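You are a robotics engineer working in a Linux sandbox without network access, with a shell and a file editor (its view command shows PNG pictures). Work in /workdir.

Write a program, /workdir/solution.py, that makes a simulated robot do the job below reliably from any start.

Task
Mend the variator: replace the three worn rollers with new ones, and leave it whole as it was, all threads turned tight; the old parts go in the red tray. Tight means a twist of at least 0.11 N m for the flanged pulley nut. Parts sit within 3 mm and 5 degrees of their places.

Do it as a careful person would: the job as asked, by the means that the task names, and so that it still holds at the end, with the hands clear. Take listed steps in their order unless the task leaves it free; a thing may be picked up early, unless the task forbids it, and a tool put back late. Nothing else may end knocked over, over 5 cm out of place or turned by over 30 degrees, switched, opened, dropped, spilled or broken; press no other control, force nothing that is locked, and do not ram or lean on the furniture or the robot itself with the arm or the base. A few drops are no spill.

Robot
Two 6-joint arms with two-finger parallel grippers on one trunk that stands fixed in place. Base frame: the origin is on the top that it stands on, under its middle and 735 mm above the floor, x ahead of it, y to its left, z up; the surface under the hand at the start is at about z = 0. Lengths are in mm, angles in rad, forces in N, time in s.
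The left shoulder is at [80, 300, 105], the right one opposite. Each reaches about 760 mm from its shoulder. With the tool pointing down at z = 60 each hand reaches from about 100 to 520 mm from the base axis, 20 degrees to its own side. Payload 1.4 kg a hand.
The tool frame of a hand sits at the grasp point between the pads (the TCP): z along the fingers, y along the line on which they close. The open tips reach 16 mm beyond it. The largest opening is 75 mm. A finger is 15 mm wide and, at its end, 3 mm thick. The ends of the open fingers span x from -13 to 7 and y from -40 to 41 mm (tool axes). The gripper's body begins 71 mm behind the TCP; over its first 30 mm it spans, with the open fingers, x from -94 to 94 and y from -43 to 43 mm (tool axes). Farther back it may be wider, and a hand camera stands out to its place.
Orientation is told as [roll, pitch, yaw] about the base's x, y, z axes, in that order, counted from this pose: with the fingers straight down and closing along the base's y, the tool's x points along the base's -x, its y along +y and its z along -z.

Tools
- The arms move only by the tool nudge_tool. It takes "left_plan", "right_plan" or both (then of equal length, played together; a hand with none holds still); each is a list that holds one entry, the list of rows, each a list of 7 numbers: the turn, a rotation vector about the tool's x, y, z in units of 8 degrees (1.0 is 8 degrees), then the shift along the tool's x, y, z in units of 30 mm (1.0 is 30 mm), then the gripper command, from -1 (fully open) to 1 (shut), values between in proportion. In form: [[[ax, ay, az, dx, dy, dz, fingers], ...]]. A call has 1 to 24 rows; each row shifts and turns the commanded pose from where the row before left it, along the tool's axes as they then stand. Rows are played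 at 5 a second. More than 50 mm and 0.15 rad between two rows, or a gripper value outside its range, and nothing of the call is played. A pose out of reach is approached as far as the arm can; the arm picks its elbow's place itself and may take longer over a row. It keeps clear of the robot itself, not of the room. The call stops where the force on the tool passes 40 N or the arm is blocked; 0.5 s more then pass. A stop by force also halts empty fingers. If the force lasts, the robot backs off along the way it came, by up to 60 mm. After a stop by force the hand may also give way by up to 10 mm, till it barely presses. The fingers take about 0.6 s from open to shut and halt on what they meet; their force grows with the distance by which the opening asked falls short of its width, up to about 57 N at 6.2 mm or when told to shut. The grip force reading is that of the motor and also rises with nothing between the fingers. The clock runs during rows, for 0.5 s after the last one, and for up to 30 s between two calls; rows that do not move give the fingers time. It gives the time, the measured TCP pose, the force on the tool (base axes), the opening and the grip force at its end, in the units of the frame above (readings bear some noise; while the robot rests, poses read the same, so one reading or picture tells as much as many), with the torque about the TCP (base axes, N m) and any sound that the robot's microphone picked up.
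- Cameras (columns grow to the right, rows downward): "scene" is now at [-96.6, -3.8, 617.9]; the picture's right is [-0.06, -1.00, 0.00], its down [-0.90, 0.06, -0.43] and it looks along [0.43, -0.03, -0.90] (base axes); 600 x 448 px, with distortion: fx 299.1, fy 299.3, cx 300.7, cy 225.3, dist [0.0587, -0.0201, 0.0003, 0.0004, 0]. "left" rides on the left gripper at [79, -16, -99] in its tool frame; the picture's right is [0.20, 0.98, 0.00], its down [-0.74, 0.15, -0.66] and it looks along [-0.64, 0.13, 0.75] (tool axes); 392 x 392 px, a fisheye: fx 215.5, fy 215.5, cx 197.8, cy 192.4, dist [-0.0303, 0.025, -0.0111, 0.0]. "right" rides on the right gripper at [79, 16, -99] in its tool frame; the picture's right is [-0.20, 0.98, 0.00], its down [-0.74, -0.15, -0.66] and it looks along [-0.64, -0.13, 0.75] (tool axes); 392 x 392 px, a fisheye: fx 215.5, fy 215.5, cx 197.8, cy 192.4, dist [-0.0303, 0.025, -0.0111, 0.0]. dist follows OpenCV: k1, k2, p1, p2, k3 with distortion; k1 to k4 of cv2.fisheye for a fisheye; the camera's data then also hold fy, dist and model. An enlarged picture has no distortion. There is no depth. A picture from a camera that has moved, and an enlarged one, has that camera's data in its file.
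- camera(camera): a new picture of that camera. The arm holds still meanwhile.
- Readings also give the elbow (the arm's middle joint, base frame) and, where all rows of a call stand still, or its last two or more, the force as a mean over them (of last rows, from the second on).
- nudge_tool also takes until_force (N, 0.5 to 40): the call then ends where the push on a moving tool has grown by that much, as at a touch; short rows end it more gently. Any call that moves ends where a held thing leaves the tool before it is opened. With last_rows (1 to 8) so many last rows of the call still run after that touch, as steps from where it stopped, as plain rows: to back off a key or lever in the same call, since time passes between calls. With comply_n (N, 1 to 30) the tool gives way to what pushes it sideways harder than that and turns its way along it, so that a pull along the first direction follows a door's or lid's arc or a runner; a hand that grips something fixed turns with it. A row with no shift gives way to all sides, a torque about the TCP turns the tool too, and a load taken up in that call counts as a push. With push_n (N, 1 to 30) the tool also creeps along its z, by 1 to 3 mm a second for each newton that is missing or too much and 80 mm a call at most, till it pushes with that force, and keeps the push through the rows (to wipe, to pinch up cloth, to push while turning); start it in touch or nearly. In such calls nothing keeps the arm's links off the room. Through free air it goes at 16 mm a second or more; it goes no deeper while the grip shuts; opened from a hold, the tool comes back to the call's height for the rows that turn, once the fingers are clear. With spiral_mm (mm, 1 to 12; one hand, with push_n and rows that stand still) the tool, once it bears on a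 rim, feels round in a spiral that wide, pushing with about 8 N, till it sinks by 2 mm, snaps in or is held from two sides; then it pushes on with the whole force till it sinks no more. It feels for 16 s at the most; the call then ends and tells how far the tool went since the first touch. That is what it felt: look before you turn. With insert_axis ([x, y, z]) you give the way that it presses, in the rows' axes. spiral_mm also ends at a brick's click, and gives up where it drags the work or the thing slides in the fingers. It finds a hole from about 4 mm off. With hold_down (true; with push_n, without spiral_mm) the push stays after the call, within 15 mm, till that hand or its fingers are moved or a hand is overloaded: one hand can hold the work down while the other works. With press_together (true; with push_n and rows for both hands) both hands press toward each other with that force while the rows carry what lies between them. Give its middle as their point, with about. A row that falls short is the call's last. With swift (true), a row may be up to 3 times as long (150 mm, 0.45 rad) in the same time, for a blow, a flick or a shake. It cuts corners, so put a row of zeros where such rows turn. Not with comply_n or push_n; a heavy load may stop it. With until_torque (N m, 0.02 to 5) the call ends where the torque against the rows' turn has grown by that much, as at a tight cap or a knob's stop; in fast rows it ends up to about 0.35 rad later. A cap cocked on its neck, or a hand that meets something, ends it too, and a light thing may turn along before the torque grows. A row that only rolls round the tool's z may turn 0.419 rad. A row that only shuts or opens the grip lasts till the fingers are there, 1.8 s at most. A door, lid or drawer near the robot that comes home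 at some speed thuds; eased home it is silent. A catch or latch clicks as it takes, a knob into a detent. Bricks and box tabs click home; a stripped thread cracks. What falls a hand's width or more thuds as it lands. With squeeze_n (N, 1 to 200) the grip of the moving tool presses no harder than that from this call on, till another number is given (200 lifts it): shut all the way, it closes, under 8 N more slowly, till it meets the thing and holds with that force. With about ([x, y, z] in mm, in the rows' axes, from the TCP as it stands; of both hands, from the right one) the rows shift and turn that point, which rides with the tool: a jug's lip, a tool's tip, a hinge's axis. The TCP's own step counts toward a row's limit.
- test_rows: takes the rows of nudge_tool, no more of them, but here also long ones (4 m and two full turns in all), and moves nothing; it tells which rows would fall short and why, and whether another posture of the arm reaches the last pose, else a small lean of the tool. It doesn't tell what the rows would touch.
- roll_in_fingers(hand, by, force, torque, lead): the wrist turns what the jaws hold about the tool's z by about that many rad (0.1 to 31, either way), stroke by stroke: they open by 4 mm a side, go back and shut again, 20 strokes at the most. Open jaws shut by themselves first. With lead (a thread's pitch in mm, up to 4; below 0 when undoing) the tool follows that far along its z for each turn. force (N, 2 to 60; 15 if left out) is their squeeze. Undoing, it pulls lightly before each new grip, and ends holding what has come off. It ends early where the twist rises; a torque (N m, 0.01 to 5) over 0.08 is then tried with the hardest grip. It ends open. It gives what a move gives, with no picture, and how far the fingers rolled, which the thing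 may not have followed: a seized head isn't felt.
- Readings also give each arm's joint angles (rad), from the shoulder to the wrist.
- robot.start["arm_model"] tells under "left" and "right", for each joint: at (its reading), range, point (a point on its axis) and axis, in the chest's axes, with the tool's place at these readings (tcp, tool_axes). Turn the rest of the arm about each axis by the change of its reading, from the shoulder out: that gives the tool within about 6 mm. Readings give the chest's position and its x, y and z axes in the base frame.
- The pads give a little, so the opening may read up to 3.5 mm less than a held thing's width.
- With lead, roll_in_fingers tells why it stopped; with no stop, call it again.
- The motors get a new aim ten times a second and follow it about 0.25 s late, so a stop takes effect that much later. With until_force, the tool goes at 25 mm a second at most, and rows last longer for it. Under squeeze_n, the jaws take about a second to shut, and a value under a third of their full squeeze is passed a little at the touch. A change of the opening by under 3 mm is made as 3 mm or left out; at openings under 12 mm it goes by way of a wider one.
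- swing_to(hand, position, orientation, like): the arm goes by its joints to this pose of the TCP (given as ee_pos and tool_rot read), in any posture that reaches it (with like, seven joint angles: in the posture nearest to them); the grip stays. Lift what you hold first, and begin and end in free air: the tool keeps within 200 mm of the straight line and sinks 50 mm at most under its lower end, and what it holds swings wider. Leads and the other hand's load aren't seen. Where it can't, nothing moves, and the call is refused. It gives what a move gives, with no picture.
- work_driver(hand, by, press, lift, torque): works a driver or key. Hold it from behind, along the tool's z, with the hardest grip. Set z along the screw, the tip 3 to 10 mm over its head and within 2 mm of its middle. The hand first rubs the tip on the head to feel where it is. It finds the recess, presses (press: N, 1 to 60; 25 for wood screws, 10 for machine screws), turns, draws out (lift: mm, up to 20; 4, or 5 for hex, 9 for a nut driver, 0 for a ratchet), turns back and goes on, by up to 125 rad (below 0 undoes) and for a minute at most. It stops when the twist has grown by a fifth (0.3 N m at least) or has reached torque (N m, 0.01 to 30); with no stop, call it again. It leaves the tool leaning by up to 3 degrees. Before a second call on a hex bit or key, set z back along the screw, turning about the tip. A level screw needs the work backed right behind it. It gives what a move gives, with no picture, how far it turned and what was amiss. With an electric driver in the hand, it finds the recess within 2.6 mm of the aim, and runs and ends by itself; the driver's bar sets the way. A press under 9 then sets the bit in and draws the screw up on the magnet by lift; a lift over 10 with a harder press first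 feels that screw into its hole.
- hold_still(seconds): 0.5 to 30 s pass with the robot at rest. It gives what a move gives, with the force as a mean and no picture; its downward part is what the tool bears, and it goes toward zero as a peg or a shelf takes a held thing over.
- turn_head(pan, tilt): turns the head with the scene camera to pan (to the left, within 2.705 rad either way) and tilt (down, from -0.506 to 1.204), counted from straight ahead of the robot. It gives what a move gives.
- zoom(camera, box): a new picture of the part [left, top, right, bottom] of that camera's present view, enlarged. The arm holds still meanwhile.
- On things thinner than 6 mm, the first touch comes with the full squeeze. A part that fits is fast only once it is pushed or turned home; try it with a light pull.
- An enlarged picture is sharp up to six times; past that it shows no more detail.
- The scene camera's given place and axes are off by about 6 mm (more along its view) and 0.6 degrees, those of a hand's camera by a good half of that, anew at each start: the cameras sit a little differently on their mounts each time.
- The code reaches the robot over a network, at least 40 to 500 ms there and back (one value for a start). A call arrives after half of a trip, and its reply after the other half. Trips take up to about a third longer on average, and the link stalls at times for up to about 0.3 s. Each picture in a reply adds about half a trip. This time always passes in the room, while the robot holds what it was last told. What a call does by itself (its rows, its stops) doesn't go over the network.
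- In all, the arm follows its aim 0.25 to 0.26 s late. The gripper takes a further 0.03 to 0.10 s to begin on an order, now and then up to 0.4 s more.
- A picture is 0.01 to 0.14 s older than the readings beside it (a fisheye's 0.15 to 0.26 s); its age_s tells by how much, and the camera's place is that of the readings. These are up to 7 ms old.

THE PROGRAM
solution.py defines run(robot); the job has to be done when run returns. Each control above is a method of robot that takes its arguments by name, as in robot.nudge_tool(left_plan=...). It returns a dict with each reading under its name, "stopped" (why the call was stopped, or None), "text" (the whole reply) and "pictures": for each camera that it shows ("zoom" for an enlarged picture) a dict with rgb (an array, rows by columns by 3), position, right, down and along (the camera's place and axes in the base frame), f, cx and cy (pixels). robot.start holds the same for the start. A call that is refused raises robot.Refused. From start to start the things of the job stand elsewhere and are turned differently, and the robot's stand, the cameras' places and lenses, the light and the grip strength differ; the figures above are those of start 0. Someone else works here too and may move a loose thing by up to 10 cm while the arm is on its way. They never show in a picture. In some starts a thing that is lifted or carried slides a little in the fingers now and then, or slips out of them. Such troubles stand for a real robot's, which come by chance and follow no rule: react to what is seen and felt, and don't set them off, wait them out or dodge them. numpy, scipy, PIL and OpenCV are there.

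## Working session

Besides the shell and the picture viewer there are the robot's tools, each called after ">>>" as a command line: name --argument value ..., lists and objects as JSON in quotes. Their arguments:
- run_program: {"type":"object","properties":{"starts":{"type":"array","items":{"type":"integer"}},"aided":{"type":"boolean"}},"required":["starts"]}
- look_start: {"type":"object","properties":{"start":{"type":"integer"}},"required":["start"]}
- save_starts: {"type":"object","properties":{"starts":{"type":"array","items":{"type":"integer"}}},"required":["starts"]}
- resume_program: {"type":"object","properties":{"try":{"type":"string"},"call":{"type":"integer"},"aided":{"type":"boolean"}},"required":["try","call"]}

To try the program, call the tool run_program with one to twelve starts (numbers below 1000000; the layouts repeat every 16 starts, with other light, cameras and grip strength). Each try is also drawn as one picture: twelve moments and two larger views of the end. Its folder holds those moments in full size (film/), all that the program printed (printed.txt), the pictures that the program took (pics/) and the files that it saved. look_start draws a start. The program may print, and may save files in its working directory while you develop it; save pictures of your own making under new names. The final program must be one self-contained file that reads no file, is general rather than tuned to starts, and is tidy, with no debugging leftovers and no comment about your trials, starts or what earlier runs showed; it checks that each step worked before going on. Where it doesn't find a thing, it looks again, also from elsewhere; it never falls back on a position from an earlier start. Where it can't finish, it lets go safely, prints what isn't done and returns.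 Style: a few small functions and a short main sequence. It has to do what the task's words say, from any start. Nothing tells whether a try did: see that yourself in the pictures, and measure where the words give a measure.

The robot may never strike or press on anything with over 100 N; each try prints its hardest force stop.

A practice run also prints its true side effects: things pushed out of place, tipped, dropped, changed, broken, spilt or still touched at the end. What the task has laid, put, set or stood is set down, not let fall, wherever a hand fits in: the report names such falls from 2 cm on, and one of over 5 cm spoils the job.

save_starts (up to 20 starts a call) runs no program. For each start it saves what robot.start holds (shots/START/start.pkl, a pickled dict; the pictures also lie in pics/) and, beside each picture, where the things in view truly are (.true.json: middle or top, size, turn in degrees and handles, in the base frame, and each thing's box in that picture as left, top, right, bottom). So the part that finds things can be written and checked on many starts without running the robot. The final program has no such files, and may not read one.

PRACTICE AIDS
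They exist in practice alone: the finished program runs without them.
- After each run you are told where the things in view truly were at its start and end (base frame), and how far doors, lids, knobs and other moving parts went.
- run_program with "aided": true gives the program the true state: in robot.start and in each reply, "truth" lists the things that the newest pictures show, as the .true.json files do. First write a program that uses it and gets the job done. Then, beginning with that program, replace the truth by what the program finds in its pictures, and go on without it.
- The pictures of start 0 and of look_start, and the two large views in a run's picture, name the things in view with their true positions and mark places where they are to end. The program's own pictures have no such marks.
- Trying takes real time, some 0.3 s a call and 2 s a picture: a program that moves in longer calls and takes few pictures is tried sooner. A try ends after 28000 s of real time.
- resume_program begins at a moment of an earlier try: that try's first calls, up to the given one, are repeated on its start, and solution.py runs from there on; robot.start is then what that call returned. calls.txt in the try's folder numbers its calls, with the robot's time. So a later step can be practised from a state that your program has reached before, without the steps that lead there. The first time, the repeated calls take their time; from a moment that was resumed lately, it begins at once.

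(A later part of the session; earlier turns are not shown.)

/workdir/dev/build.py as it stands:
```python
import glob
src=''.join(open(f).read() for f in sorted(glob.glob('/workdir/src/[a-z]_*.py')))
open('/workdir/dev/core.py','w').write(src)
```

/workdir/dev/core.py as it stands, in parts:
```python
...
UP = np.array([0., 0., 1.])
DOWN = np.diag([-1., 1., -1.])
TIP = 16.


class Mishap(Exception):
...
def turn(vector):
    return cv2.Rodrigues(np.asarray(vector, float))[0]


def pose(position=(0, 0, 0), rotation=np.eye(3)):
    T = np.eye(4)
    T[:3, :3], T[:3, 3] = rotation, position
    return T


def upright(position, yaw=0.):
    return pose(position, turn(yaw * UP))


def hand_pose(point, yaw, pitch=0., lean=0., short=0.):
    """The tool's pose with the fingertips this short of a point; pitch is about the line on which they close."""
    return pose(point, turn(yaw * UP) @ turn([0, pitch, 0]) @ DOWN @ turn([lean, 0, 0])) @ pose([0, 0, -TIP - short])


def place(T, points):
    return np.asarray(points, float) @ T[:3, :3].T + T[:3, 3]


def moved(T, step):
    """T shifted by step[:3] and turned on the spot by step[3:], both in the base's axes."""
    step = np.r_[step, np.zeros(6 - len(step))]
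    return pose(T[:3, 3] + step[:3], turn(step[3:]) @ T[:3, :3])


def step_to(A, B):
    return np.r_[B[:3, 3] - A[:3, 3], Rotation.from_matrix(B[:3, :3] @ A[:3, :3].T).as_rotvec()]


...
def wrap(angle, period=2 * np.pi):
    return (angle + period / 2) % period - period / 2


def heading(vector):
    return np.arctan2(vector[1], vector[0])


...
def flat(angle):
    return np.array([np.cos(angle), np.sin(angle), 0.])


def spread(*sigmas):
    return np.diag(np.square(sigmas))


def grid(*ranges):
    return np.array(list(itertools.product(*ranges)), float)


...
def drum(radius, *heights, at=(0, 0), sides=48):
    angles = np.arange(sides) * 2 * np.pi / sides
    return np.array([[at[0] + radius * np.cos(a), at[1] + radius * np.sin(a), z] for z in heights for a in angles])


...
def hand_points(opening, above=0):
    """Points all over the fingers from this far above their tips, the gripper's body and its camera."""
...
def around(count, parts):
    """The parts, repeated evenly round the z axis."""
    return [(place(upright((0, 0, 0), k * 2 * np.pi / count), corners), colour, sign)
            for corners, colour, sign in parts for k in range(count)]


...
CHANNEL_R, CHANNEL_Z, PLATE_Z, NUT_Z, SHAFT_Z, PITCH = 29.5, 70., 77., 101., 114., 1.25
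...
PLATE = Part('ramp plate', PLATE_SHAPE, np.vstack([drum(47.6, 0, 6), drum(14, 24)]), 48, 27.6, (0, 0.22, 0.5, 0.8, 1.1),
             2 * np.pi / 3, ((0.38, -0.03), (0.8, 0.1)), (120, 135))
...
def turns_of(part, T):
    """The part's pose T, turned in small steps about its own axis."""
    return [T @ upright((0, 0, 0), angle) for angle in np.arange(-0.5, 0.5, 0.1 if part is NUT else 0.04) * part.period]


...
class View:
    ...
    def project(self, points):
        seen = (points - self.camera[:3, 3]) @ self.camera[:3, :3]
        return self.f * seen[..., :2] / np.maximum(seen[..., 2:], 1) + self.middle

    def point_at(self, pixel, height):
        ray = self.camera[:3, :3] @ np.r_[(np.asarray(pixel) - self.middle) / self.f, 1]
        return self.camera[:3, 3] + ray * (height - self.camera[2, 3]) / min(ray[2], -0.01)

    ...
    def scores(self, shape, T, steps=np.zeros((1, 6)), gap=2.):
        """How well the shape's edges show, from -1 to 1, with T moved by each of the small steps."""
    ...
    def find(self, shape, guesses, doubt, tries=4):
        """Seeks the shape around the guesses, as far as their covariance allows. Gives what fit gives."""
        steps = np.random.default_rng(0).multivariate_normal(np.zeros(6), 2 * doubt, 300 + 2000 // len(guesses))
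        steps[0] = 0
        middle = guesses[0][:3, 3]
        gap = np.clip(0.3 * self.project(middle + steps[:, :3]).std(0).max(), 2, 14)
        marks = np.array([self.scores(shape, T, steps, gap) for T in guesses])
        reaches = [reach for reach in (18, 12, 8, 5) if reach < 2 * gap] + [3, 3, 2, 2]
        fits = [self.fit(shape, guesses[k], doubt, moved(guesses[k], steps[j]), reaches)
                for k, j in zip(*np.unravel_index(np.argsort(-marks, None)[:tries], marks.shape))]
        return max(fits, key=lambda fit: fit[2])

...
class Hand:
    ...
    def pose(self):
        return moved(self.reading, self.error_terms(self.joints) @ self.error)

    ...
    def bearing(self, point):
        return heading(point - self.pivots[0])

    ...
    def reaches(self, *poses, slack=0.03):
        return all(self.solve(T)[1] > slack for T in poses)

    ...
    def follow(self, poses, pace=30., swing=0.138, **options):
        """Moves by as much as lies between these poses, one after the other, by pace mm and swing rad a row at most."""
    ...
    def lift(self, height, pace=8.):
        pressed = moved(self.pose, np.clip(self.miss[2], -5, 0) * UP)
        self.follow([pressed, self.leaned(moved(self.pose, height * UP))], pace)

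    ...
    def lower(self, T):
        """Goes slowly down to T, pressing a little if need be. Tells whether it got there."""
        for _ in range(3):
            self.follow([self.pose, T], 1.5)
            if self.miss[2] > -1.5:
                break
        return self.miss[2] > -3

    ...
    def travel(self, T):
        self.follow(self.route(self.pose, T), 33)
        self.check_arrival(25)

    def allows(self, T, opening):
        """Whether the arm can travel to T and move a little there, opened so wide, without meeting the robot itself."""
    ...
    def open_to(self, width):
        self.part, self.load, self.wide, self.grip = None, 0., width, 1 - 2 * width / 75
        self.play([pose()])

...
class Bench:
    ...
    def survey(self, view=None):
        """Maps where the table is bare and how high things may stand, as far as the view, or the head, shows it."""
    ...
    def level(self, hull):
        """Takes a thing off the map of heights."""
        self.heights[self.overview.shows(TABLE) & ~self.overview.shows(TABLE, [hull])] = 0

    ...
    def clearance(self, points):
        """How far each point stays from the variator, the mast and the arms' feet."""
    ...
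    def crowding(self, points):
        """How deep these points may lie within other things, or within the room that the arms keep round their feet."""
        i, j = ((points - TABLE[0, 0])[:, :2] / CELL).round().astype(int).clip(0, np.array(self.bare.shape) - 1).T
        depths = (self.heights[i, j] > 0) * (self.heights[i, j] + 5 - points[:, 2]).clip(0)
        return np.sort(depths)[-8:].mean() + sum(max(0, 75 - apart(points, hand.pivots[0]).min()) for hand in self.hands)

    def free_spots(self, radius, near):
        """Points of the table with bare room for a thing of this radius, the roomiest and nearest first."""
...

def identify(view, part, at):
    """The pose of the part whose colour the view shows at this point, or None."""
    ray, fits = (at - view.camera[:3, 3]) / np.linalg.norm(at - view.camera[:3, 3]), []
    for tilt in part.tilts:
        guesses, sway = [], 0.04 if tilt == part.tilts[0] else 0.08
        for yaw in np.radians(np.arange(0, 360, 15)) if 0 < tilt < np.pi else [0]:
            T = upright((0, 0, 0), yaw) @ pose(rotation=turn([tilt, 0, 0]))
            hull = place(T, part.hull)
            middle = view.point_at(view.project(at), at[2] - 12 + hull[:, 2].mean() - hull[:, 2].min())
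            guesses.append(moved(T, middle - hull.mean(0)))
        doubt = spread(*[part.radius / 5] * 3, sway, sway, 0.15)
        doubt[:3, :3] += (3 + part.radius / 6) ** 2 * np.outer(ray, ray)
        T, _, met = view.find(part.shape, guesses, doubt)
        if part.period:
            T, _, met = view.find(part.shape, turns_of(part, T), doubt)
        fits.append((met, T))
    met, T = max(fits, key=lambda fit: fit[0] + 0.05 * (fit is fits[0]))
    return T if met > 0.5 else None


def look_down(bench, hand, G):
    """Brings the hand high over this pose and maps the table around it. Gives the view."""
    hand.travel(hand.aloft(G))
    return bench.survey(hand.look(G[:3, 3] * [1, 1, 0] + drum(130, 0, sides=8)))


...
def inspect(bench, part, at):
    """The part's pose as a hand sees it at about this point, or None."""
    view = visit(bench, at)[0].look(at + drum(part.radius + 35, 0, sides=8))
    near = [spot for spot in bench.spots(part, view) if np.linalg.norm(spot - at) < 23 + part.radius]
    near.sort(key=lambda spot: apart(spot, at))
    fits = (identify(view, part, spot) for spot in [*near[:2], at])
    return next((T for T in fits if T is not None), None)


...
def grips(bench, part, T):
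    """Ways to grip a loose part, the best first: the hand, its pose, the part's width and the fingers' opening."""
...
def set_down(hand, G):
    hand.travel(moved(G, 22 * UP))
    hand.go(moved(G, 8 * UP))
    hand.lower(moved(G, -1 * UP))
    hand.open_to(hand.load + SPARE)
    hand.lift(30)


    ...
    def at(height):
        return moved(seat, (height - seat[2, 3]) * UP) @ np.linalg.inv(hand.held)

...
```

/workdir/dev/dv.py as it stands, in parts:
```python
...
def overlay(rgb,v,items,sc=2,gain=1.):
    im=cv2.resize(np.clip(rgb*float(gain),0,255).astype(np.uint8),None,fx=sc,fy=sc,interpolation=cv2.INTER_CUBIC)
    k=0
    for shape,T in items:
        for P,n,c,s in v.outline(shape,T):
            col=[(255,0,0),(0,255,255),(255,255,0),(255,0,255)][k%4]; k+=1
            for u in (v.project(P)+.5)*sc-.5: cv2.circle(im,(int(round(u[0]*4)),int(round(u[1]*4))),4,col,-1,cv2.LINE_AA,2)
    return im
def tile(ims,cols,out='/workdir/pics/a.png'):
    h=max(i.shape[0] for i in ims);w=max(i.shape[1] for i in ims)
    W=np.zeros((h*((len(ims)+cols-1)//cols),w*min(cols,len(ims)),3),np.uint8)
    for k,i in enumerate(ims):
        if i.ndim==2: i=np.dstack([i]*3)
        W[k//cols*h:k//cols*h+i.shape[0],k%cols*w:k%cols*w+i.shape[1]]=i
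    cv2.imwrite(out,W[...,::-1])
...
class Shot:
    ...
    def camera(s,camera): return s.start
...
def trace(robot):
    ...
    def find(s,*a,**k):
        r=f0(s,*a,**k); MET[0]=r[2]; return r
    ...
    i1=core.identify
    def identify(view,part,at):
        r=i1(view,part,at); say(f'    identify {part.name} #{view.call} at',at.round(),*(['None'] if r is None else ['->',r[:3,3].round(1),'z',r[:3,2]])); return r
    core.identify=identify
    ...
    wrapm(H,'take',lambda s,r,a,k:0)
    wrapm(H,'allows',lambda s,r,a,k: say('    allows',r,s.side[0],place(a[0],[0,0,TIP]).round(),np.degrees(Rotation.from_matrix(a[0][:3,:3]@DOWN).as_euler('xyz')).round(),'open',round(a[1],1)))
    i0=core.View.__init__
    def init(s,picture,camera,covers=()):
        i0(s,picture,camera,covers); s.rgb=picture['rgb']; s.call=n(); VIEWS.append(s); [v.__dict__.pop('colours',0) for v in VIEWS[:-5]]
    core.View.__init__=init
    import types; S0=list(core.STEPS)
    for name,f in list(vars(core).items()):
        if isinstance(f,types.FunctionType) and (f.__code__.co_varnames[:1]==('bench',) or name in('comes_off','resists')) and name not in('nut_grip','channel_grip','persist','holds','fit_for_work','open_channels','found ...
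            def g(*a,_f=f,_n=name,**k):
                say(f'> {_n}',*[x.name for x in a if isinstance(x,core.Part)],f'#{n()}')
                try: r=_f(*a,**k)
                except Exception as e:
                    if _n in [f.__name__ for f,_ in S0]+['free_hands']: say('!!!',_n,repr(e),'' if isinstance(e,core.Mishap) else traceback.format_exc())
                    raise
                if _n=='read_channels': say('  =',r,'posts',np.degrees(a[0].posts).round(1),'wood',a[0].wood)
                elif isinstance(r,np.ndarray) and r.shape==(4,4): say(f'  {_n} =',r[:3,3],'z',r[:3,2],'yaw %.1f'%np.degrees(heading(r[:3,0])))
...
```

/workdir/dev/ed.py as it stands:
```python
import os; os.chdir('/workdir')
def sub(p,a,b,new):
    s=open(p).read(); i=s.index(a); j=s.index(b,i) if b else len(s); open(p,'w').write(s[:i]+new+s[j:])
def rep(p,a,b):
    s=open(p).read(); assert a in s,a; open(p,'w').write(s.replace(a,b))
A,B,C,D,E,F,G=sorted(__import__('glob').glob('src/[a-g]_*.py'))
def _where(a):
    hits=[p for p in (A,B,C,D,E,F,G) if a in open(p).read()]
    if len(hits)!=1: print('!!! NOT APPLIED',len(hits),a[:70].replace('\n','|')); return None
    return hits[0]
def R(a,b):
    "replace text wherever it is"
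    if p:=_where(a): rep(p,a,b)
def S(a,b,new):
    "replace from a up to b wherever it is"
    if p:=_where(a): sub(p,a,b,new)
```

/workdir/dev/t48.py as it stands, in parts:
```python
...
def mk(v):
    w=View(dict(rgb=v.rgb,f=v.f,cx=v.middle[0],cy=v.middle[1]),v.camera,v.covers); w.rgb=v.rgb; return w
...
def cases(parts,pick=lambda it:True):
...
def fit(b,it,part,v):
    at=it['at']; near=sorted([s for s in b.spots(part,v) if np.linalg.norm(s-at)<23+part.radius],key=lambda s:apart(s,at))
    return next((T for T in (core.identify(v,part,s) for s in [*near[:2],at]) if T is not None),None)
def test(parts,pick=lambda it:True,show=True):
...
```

View /workdir/pics/a.png

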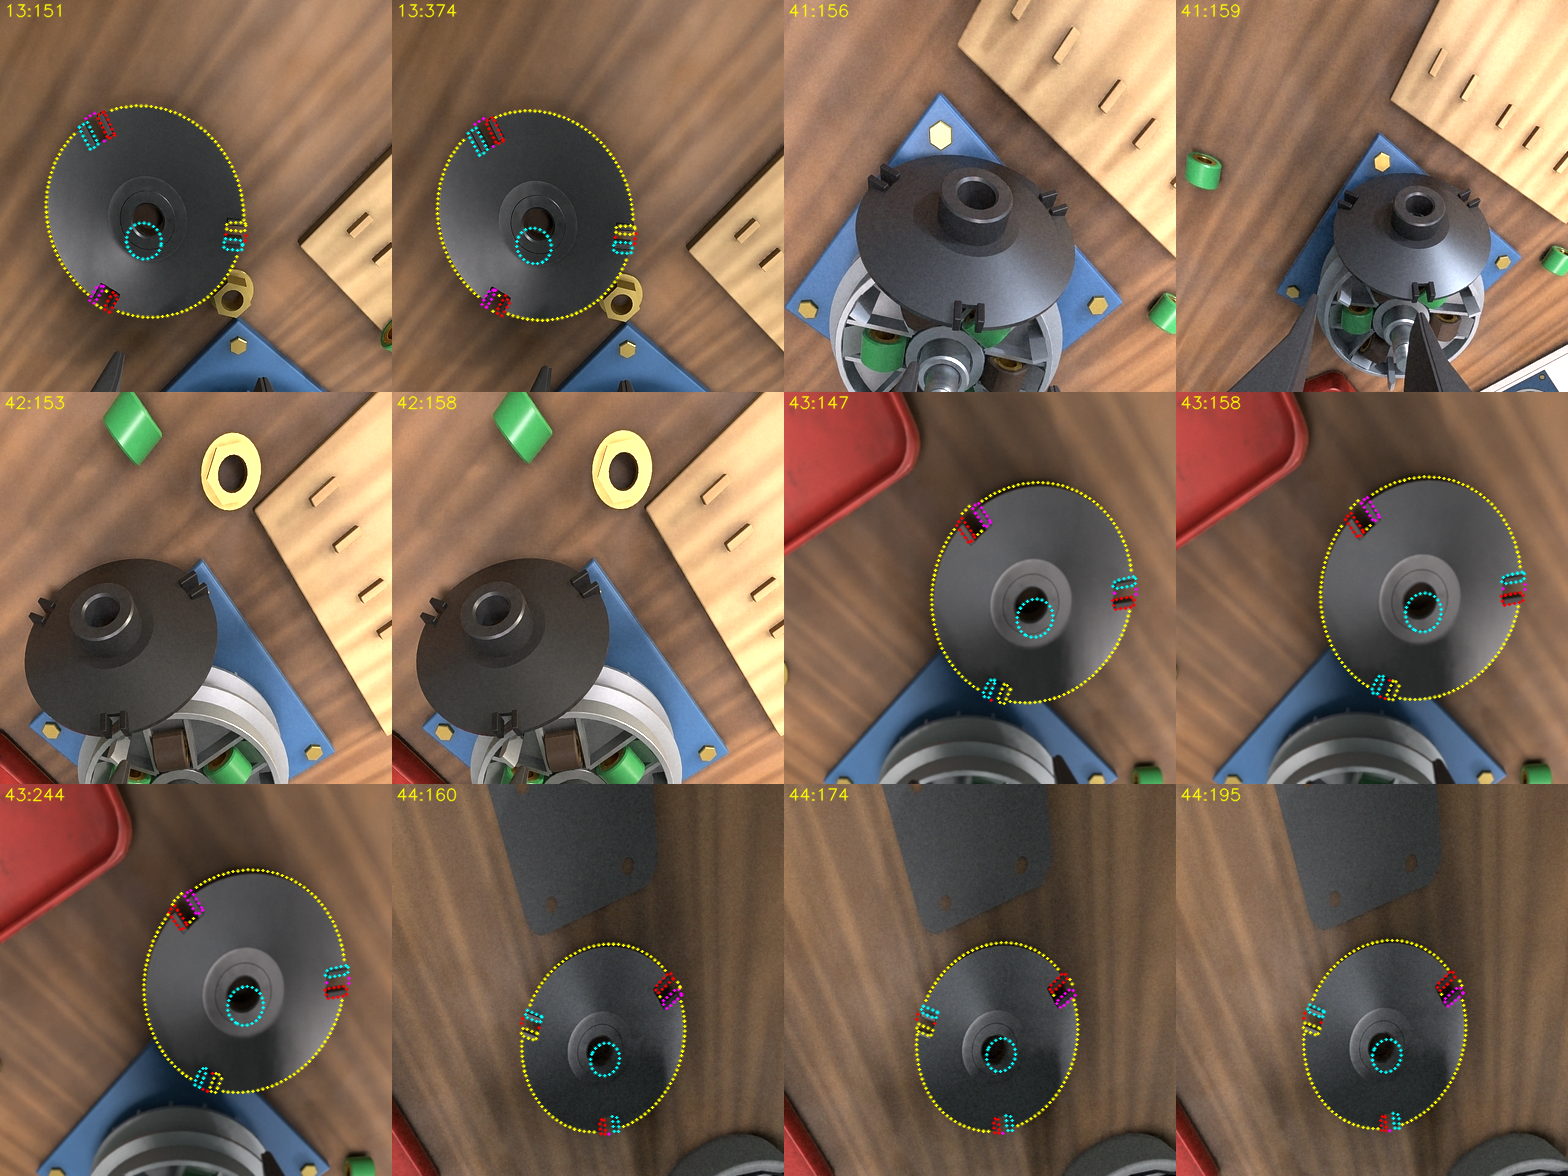

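```bash
cd /workdir && cat > /tmp/e1.py <<'E'
import sys; sys.path.insert(0,'/workdir/dev')
from ed import *
S("GUIDE = np.vstack(","@dataclass",'''

''')
R("""CHANNEL_R, CHANNEL_Z,""",'''def plate_shape(eye):
    """The ramp plate, lying on its rim, with its three slots and the guides beside them."""
    rim, slots = (drum(47.6, 0.3, 2.4), 'steel', 0), around(3, [(grid((39, 49), (-3.1, 3.1), [4]), 'steel', 0)])
    if eye[2] < 0:
        return [rim, (drum(17, 8), 'light', 0), (drum(7.5, 9), 'light', 0), *slots]
    guide = np.vstack([grid((39, 47.7), [3], (0, 6.2)), grid((39, 47.7), [6], [6.2]), [(39, 6, 5), (47.7, 6, 2.4)]])
    return [rim, (drum(14, 12, 24), None, 0), (drum(7.9, 23.3), 'light', 0), *slots,
            *around(3, [(guide * [1, side, 1], 'light', 0) for side in (-1, 1)])]


CHANNEL_R, CHANNEL_Z,''')
R("PLATE_SHAPE","plate_shape")
R("(0, 0.22, 0.5, 0.8, 1.1),","(0, 0.22, 0.5, 0.8, 1.05, np.pi),")
R("doubt[:3, :3] += (3 + part.radius / 6) ** 2 * np.outer(ray, ray)","doubt[:3, :3] += (part.radius / 2.5) ** 2 * np.outer(ray, ray)")
E
python3 /tmp/e1.py && python3 dev/build.py && cd dev && cat > t49.py <<'E'
from t48 import *
test(['ramp plate'],lambda it: it['true'] is not None and it['tilt']>15 or it['call'] in(147,160))
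E
python3 t49.py | cut -c1-170 | head -30
```

```text
WRONG 023_start13 151 ramp plate (array([135., 113.,  12.]), 180) [134. 114.  34.] 2 met 0.66
WRONG 023_start13 374 ramp plate (array([135., 113.,  12.]), 180) [133. 112.  37.] 3 met 0.65
MISS 028_start41 159 ramp plate (array([189.,  82.,  57.]), 63)
MISS 028_start42 158 ramp plate (array([198.,  60.,  45.]), 56)
FALSE 028_start43 147 ramp plate None [181. -72.  34.] 3 met 0.64
FALSE 028_start44 160 ramp plate None [  68. -133.   32.] 3 met 0.67
WRONG 028_start44 214 ramp plate (array([  69., -131.,   12.]), 180) [  69. -134.   35.] 2 met 0.64
WRONG 028_start44 228 ramp plate (array([  69., -131.,   12.]), 180) [  68. -134.   35.] 2 met 0.69
WRONG 028_start46 147 ramp plate (array([ 61., -92.,  12.]), 180) [ 61. -93.  33.] 2 met 0.66
WRONG 028_start46 163 ramp plate (array([ 61., -92.,  12.]), 180) [ 62. -93.  33.] 2 met 0.66
MISS 028_start47 207 ramp plate (array([192.,  36.,  45.]), 59)
WRONG 028_start47 312 ramp plate (array([172.,  -1.,  27.]), 22) [175.  10.  26.] 36 met 0.62
{('ramp plate', 'WRONG'): 7, ('ramp plate', 'ok'): 7, ('ramp plate', 'MISS'): 3, ('ramp plate', 'FALSE'): 2} 103s
```

```bash
cd /workdir && cat > /tmp/e1.py <<'E'
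import sys; sys.path.insert(0,'/workdir/dev')
from ed import *
R("steel=b - 1.6 * r,","steel=-1.5 * abs(b - r) - g / 2,")
R("rim, slots = (drum(47.6, 0.3, 2.4), 'steel', 0), around(3, [(grid((39, 49), (-3.1, 3.1), [4]), 'steel', 0)])","rim, slots = (drum(47.6, 0.3, 2.4), 'steel', 1), around(3, [(grid((39, 49), (-3.1, 3.1), [4]), 'steel', -1)])")
E
python3 /tmp/e1.py && python3 dev/build.py && cd dev && python3 t49.py | cut -c1-170 | head -30
```

```text
WRONG 023_start13 151 ramp plate (array([135., 113.,  12.]), 180) [134. 114.  33.] 2 met 0.69
WRONG 023_start13 374 ramp plate (array([135., 113.,  12.]), 180) [133. 112.  36.] 2 met 0.68
WRONG 028_start41 156 ramp plate (array([189.,  82.,  57.]), 63) [202.  63.  65.] 25 met 0.53
MISS 028_start41 159 ramp plate (array([189.,  82.,  57.]), 63)
WRONG 028_start42 158 ramp plate (array([198.,  60.,  45.]), 56) [220.  55.  50.] 33 met 0.55
FALSE 028_start43 147 ramp plate None [179. -73.  32.] 2 met 0.64
FALSE 028_start44 160 ramp plate None [  68. -134.   35.] 2 met 0.70
WRONG 028_start44 214 ramp plate (array([  69., -131.,   12.]), 180) [  69. -134.   35.] 2 met 0.70
WRONG 028_start44 228 ramp plate (array([  69., -131.,   12.]), 180) [  68. -133.   35.] 1 met 0.71
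WRONG 028_start46 147 ramp plate (array([ 61., -92.,  12.]), 180) [ 61. -93.  33.] 2 met 0.62
WRONG 028_start46 163 ramp plate (array([ 61., -92.,  12.]), 180) [ 62. -93.  33.] 2 met 0.63
WRONG 028_start47 207 ramp plate (array([192.,  36.,  45.]), 59) [215.  36.  51.] 40 met 0.54
WRONG 028_start47 212 ramp plate (array([192.,  36.,  45.]), 59) [216.  36.  51.] 40 met 0.56
WRONG 028_start47 312 ramp plate (array([172.,  -1.,  27.]), 22) [175.  11.  27.] 36 met 0.61
{('ramp plate', 'WRONG'): 11, ('ramp plate', 'ok'): 5, ('ramp plate', 'MISS'): 1, ('ramp plate', 'FALSE'): 2} 84s
```

```bash
cd /workdir && cat > /tmp/e1.py <<'E'
import sys; sys.path.insert(0,'/workdir/dev')
from ed import *
S("def identify(view, part, at):","def look_down(",'''def lying(view, part, at, tilt):
    """The part's poses with this tilt, in all directions, that put it where the view shows this point."""
    for yaw in np.radians(np.arange(0, 360, 15)) if 0 < tilt < np.pi else [0]:
        T = upright((0, 0, 0), yaw) @ pose(rotation=turn([tilt, 0, 0]))
        hull = place(T, part.hull)
        middle = view.point_at(view.project(at), at[2] - 12 + hull[:, 2].mean() - hull[:, 2].min())
        yield moved(T, middle - hull.mean(0))


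def identify(bench, view, part, at):
    """The pose of the part whose colour the view shows at this point, or None."""
    ray = (at - view.camera[:3, 3]) / np.linalg.norm(at - view.camera[:3, 3])

    def fit(guesses, sway=0.08):
        doubt = spread(*[part.radius / 5] * 3, sway, sway, 0.15)
        doubt[:3, :3] += (part.radius / 2.5) ** 2 * np.outer(ray, ray)
        T, _, met = view.find(part.shape, guesses, doubt)
        if part.period:
            T, _, met = view.find(part.shape, turns_of(part, T), doubt)
        hull = place(T, part.hull)
        gap = min(*bench.clearance(hull), *hull[:, 2])
        return met - max(0, abs(gap) - 10) / 50 - sway, met, T

    fits = [fit(list(lying(view, part, at, tilt)), 0.04 if tilt == part.tilts[0] else 0.08) for tilt in part.tilts]
    if part is PLATE:  # its rim looks the same from the other face, and when it leans the other way
        T = max(fits, key=lambda fit: fit[1])[2]
        fits += [fit([moved(T, np.r_[0, 0, 0, spin * ray]) @ pose(rotation=turn([flip, 0, 0]))])
                 for spin, flip in grid((0, np.pi), (0, np.pi))[1:]]
    _, met, T = max(fits, key=lambda fit: fit[0])
    return T if met > 0.5 else None


''')
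R("fits = (identify(view, part, spot)","fits = (identify(bench, view, part, spot)")
R("(0, 0.22, 0.5, 0.8, 1.05, np.pi),","(0, 0.25, 0.6, 1.0),")
R("np.random.default_rng(0).multivariate_normal","RANDOM.multivariate_normal")
R("TIP = 16.\n","TIP = 16.\nRANDOM = np.random.default_rng(0)\n")
E
python3 /tmp/e1.py && python3 dev/build.py && cd dev && sed -i 's/core.identify(v,part,s)/core.identify(b,v,part,s)/' t48.py && python3 - <<'E'
s=open('dv.py').read()
s=s.replace("def identify(view,part,at):\n        r=i1(view,part,at)","def identify(b,view,part,at):\n        r=i1(b,view,part,at)")
s=s.replace("'grips','grip_costs'):","'grips','grip_costs','identify'):")
open('dv.py','w').write(s)
E
python3 t49.py | cut -c1-170 | head -30
```

```text
WRONG 023_start13 151 ramp plate (array([135., 113.,  12.]), 180) [129. 122.  30.] 31 met 0.65
WRONG 023_start13 374 ramp plate (array([135., 113.,  12.]), 180) [128. 121.  32.] 32 met 0.63
FALSE 028_start43 147 ramp plate None [175. -81.  31.] 31 met 0.57
FALSE 028_start44 160 ramp plate None [  72. -142.   36.] 28 met 0.60
WRONG 028_start44 228 ramp plate (array([  69., -131.,   12.]), 180) [  70. -139.   33.] 21 met 0.60
WRONG 028_start46 147 ramp plate (array([ 61., -92.,  12.]), 180) [ 61. -93.  33.] 2 met 0.62
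WRONG 028_start46 163 ramp plate (array([ 61., -92.,  12.]), 180) [ 62. -93.  33.] 2 met 0.61
{('ramp plate', 'WRONG'): 5, ('ramp plate', 'ok'): 12, ('ramp plate', 'FALSE'): 2} 93s
```

```bash
cd /workdir/dev && cat > t50.py <<'E'
from t48 import *
ims=[]
for b,it,part,v in cases(['ramp plate'],lambda it:(it['run'][-2:],it['call']) in(('13',151),('43',147),('44',228),('46',147))):
    c={'13':(134,114),'43':(179,-73),'44':(68,-134),'46':(61,-93)}[it['run'][-2:]]
    D=spread(3,3,3,.03,.03,.1)
    T,_,met=v.find(plate_shape,turns_of(PLATE,pose([*c,24],turn([np.pi,0,0]))),D)
    best=max((v.scores([(drum(r,z),'light',0)],T,gap=1.2)[0],r,z) for r in np.arange(15,19,.25) for z in np.arange(4,16,.5))
    bore=max((v.scores([(drum(r,z),'light',0)],T,gap=1.2)[0],r,z) for r in np.arange(6.5,9,.25) for z in np.arange(4,16,.5))
    print(T[:3,3],T[:3,2],round(met,2),np.round(best,2),np.round(bore,2))
    im=overlay(v.rgb,v,[(plate_shape,T)],2,1.6); u=(v.project(T[:3,3])*2).astype(int); ims.append(im[max(0,u[1]-240):u[1]+240,max(0,u[0]-200):u[0]+200])
tile(ims,4)
E
rm -f ../pics/a.png; python3 t50.py
```

```text
[133.4  113.53  23.92] [-0.03 -0.   -1.  ] 0.6 [ 0.28 18.75  9.  ] [ 0.75  7.75 13.  ]
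[179.9  -72.22  23.9 ] [-0.02  0.03 -1.  ] 0.51 [ 0.32 18.75  4.  ] [0.94 8.   6.  ]
[  68.03 -133.11   26.15] [-0.  0. -1.] 0.62 [ 0.27 18.75 15.5 ] [0.85 7.5  8.  ]
[ 61.06 -92.98  24.11] [-0.01  0.03 -1.  ] 0.45 [ 0.33 18.75  5.5 ] [0.91 8.   8.5 ]
```

View /workdir/pics/a.png

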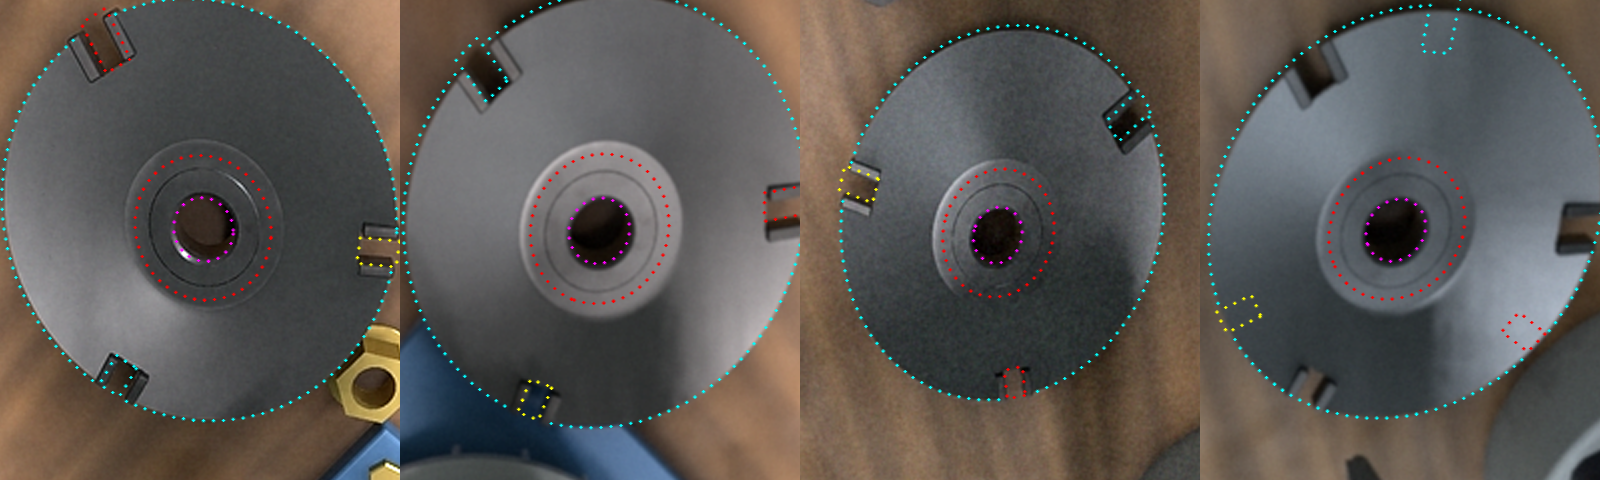

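```bash
cd /workdir
python3 - <<'E'
import re,glob,numpy as np
for f in sorted(glob.glob('runs/02[0-8]*/dbg.txt')):
    txt=open(f).read(); out=[]
    for m in re.finditer(r'spot (.*?) #(\d+) met (\S+) at .*shift \[(.*?)\]\n    held \[(.*?)\]',txt):
        s=np.array(m[4].split(),float)
        if np.linalg.norm(s[:3])>3.3: out.append(f"{m[1][:5]}#{m[2]} {s[:3].tolist()} z{m[5].split()[2]}")
    if out: print(f[5:16],*out[:4],sep=' | ')
E
for x in "028_start45 138" "027_start35 177" "022_start11 351" "025_start28 110"; do set -- $x; grep -B4 -A1 "^      #$2 " runs/$1/dbg.txt | cut -c1-200 | grep -v "^>"; echo; done | head -36
```

```text
021_start11 | worn #198 [3.3, 0.8, -5.3] z22.72
022_start3/ | new r#481 [-1.7, 0.7, -2.8] z15.82
023_start16 | worn #202 [2.6, 1.4, -5.6] z22.39 | new r#284 [-0.1, -1.3, -4.1] z15.17
023_start19 | new r#878 [1.0, 0.1, -3.2] z16.27
025_start16 | new r#248 [3.8, 0.5, -0.4] z15.76
025_start28 | nut#108 [0.8, 0.6, -4.1] z24.75
028_start47 | ramp #298 [-3.3, -0.7, -2.9] z31.21
    sight #135 met 0.90 jump [ 0.42  0.72 -0.18  0.07 -0.08  0.11]
      #136 t327 l tip[264.2  34.7  90.5] rpy[ 0.8 -0.  27.7] F[ 0. -1.  0.] Tz0.01 w41.9  8  
    go  (1.2,) miss [ 0.17 -0.93  1.34 -0.72 -0.34 -0.01]
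      #137 t328 l tip[263.6  34.5  89.4] rpy[ 0.8 -0.  27.9] F[-0.  0. -0.] Tz-0.02 w27.9  1 {'squeeze_n': 40} 
      #138 t331 l tip[264.6  35.3 121. ] rpy[ 0.8 -0.3 27.9] F[ 2. -2.  0.] Tz-0.02 w12.1 stopped in row 9 (left hand): the held thing left the tool; the commanded pose is now the measured one 9  
!!! take_off_plate Mishap('the ramp plate slipped out of the left hand') 

      #175 t346 l tip[120.9 -62.4  43.5] rpy[  0.2  -0.5 -87.6] F[ 1.  0. -3.] Tz-0.02 w27.8  6  
    spot ramp plate #176 met 0.66 at [120.8 -62.3  30.1] z [0. 0. 1.] yaw -12.7 shift [-0.2  0.1  0.1  0.2  0.5 -0.1]
    held [ 0.18 -0.17 29.44] z [-0.01  0.01 -1.  ]
      #177 t349 l tip[160.9 -47.4 143.6] rpy[  1.5  -3.  -97.3] F[ 0. -1. -0.] Tz0.04 w0.0 stopped in row 7 (left hand): the held thing left the tool; the commanded pose is now the measured one 17  ['
!!! put_on_plate Mishap('the ramp plate slipped out of the left hand') 

      #349 t657 r tip[ 107.4 -121.9   45.8] rpy[ 0.3 -0.1 74.4] F[ 1. -0. -2.] Tz-0.02 w28.2  6  
    spot ramp plate #350 met 0.81 at [ 107.7 -121.1   31.3] z [ 0.   -0.01  1.  ] yaw 162.7 shift [ 0.2 -0.  -0.1 -0.5 -0.  -0.3]
    held [-0.87 -0.2  30.51] z [ 0.01  0.   -1.  ]
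      #351 t660 r tip[ 112.  -108.9  137.3] rpy[ 0.4  0.1 72.5] F[ 0. -0. -1.] Tz0.01 w0.6 stopped in row 5 (right hand): the held thing left the tool; the commanded pose is now the measured one 22  
!!! put_on_plate Mishap('the ramp plate slipped out of the right hand') 

    spot nut #108 met 0.83 at [221.8  25.3 131.1] z [-0.06 -0.02  1.  ] yaw 29.3 shift [ 0.8  0.6 -4.1  1.5 -3.1 -0.2]
    held [-1.24  0.13 24.75] z [ 0.06  0.   -1.  ]
    allows True l [384. 251.   9.] [ 0.  4. 77.] open 32.3
      #110 t248 l tip[288.8 118.1 138.5] rpy[-0.3  1.6 49.6] F[-0. -0.  0.] Tz0.0 w0.0 stopped in row 7 (left hand): the held thing left the tool; the commanded pose is now the measured one 15  ['hear
!!! take_off_nut Mishap('the nut slipped out of the left hand') 
```

```bash
cd /workdir && cat > /tmp/e1.py <<'E'
import sys; sys.path.insert(0,'/workdir/dev')
from ed import *
S("    rim, slots = (drum(47.6","CHANNEL_R, CHANNEL_Z,",'''    rim, bore = (drum(47.6, 0.3, 2.4), 'steel', 1), (drum(7.9, 23.3 if eye[2] > 0 else 10), 'light', 0)
    if eye[2] < 0:
        return [rim, bore, *around(3, [(grid((39, 47.5), (-6, 6), [1]), 'light', 0)])]
    guide = np.vstack([grid((39, 47.7), [3], (0, 6.2)), grid((39, 47.7), [6], [6.2]), [(39, 6, 5), (47.7, 6, 2.4)]])
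    return [rim, (drum(14, 12, 24), None, 0), bore, *around(3, [(grid((39, 49), (-3.1, 3.1), [4]), 'steel', -1)]),
            *around(3, [(guide * [1, side, 1], 'light', 0) for side in (-1, 1)])]


''')
R("""        if self.load and self.opening < self.load / 2:
""","""        if self.load and (self.opening < self.load / 2 - 2 or 'left the tool' in str(self.reply['stopped'])):
""")
R("""        at = np.r_[T[:2, 3], max(T[2, 3], 155)]
""","""        hanging = place(self.held, self.part.hull)[:, 2].max() if self.part else 0
        at = np.r_[T[:2, 3], max(T[2, 3], 155, SHAFT_Z + hanging)]
""")
R("""def pick(bench, part, T):
    \"\"\"Picks up the loose part at T and gives the hand that has it.\"\"\"
    for hand, G, width, opening in grips(bench, part, T):
""",'''def pinch(point, angle, side):
    """The tool's pose with the fingers slanting down to this point, in this direction, with one or the other on top."""
    return hand_pose(point, angle + side * np.pi / 2, lean=side * 0.85)


def rim_grips(bench, T):
    """Ways to pinch the rim of the plate that lies on its hub, in the form in which grips gives them."""
    ways = []
    for angle, side in grid(np.radians(np.arange(0, 360, 15)), (1, -1)):
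        G = pinch(place(T, (3 * UP - 38 * flat(angle) @ T[:3, :3])), angle, side)
        points = place(G, hand_points(36))
        if min(*bench.clearance(points) - 8, *points[:, 2]) > 1:
            cost = bench.crowding(points) / 10 + 0.8 * bench.times_tried(G)
            ways += [(cost + abs(wrap(angle - hand.bearing(T[:3, 3]))), hand, G) for hand in bench.hands]
    return [(hand, G, 2.2, 36) for _, hand, G in sorted(ways, key=lambda way: way[0])]


def pick(bench, part, T):
    """Picks up the loose part at T and gives the hand that has it."""
    bench.level(place(T, 1.3 * part.hull))
    for hand, G, width, opening in rim_grips(bench, T) if part is PLATE and T[2, 2] < 0 else grips(bench, part, T):
''')
R("""    bench.level(place(T, 1.3 * part.hull))
    floor, ways""","""    floor, ways""")
R("""    cost += 0.8 * sum(np.linalg.norm(step_to(old, G) / [25, 25, 25, 0.3, 0.3, 0.3]) < 1 for old in bench.tried)
""","""    cost += 0.8 * bench.times_tried(G)
""")
R("""    def channel(self, k):""","""    def times_tried(self, G):
        return sum(np.linalg.norm(step_to(old, G) / [25, 25, 25, 0.3, 0.3, 0.3]) < 1 for old in self.tried)

    def channel(self, k):""")
R('''def set_aside(bench, hand):
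    """Lays the carried part on the table, after a look at the place. If there is no room, it goes back."""
''','''def turn_over(bench, hand):
    """Turns the pinched plate hub up, stands it on its far rim and lets the near one down."""
    look_down(bench, hand, hand.pose)
    side = -np.sign(hand.source[2, 1])
    for spot in bench.free_spots(PLATE.radius, hand.source[:3, 3])[:150]:
        for angle in hand.bearing(spot) + np.array([0, 0.5, -0.5, 1, -1, 1.5, -1.5]):
            steep, low = (pinch(spot + ahead * flat(angle) + up * UP, angle, side) for ahead, up in ((2, 72), (-62, 22)))
            points = np.vstack([place(G, hand_points(30)) for G in (steep, low)])
            if not bench.crowding(points) and bench.clearance(points).min() > 15 and hand.reaches(steep) and hand.allows(low, 30):
                hand.travel(moved(steep, 22 * UP))
                hand.lower(steep)
                hand.open_to(30)
                hand.follow([hand.pose, low], 4)
                return hand.lift(30)
    return set_down(hand, hand.source)


def set_aside(bench, hand):
    """Lays the carried part on the table, after a look at the place. If there is no room, it goes back."""
    if hand.load < 8:
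        return turn_over(bench, hand)
''')
E
python3 /tmp/e1.py && python3 dev/build.py && cd dev && python3 t49.py | cut -c1-170 | head -30; cat > t51.py <<'E'
from t48 import *
def rpy(G): return np.degrees(Rotation.from_matrix(G[:3,:3]@DOWN).as_euler('xyz')).round().tolist()
for b,it,part,v in cases(['ramp plate'],lambda it:(it['run'][-2:],it['call']) in(('13',151),('43',147),('44',228),('46',147))):
    c={'13':(134,114),'43':(179,-73),'44':(68,-134),'46':(61,-93)}[it['run'][-2:]]
    T=pose([*c,24],turn([np.pi,0,0])); b.overview=mk(it['head']); b.survey(b.overview); b.level(place(T,1.3*PLATE.hull))
    g=rim_grips(b,T); ok=[(h.side[0],place(G,TIP*UP).round().tolist(),round(np.degrees(heading(G[:3,2]))),round(b.crowding(place(G,hand_points(36))))) for h,G,_,_ in g if h.reaches(G,moved(G,18*UP))]
    print(it['run'],len(g),len(ok),ok[:4])
E
python3 t51.py | cut -c1-250
```

```text
FALSE 028_start43 147 ramp plate None [180. -72.  12.] 178 met 0.68
FALSE 028_start44 160 ramp plate None [  68. -134.   15.] 179 met 0.81
{('ramp plate', 'ok'): 17, ('ramp plate', 'FALSE'): 2} 93s
023_start13 12 3 [('l', [161.0, 141.0, 21.0], -135, 0), ('l', [153.0, 147.0, 21.0], -120, 18), ('l', [97.0, 124.0, 21.0], -15, 39)]
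028_start43 42 10 [('l', [179.0, -35.0, 21.0], -90, 0), ('l', [142.0, -63.0, 21.0], -15, 4), ('r', [198.0, -106.0, 21.0], 120, 8), ('r', [189.0, -110.0, 21.0], 105, 14)]
028_start44 24 8 [('l', [95.0, -107.0, 21.0], -135, 1), ('l', [101.0, -115.0, 21.0], -150, 1), ('r', [105.0, -144.0, 21.0], 165, 0), ('r', [31.0, -144.0, 21.0], 15, 3)]
028_start46 12 1 [('r', [28.0, -112.0, 21.0], 30, 0)]
```

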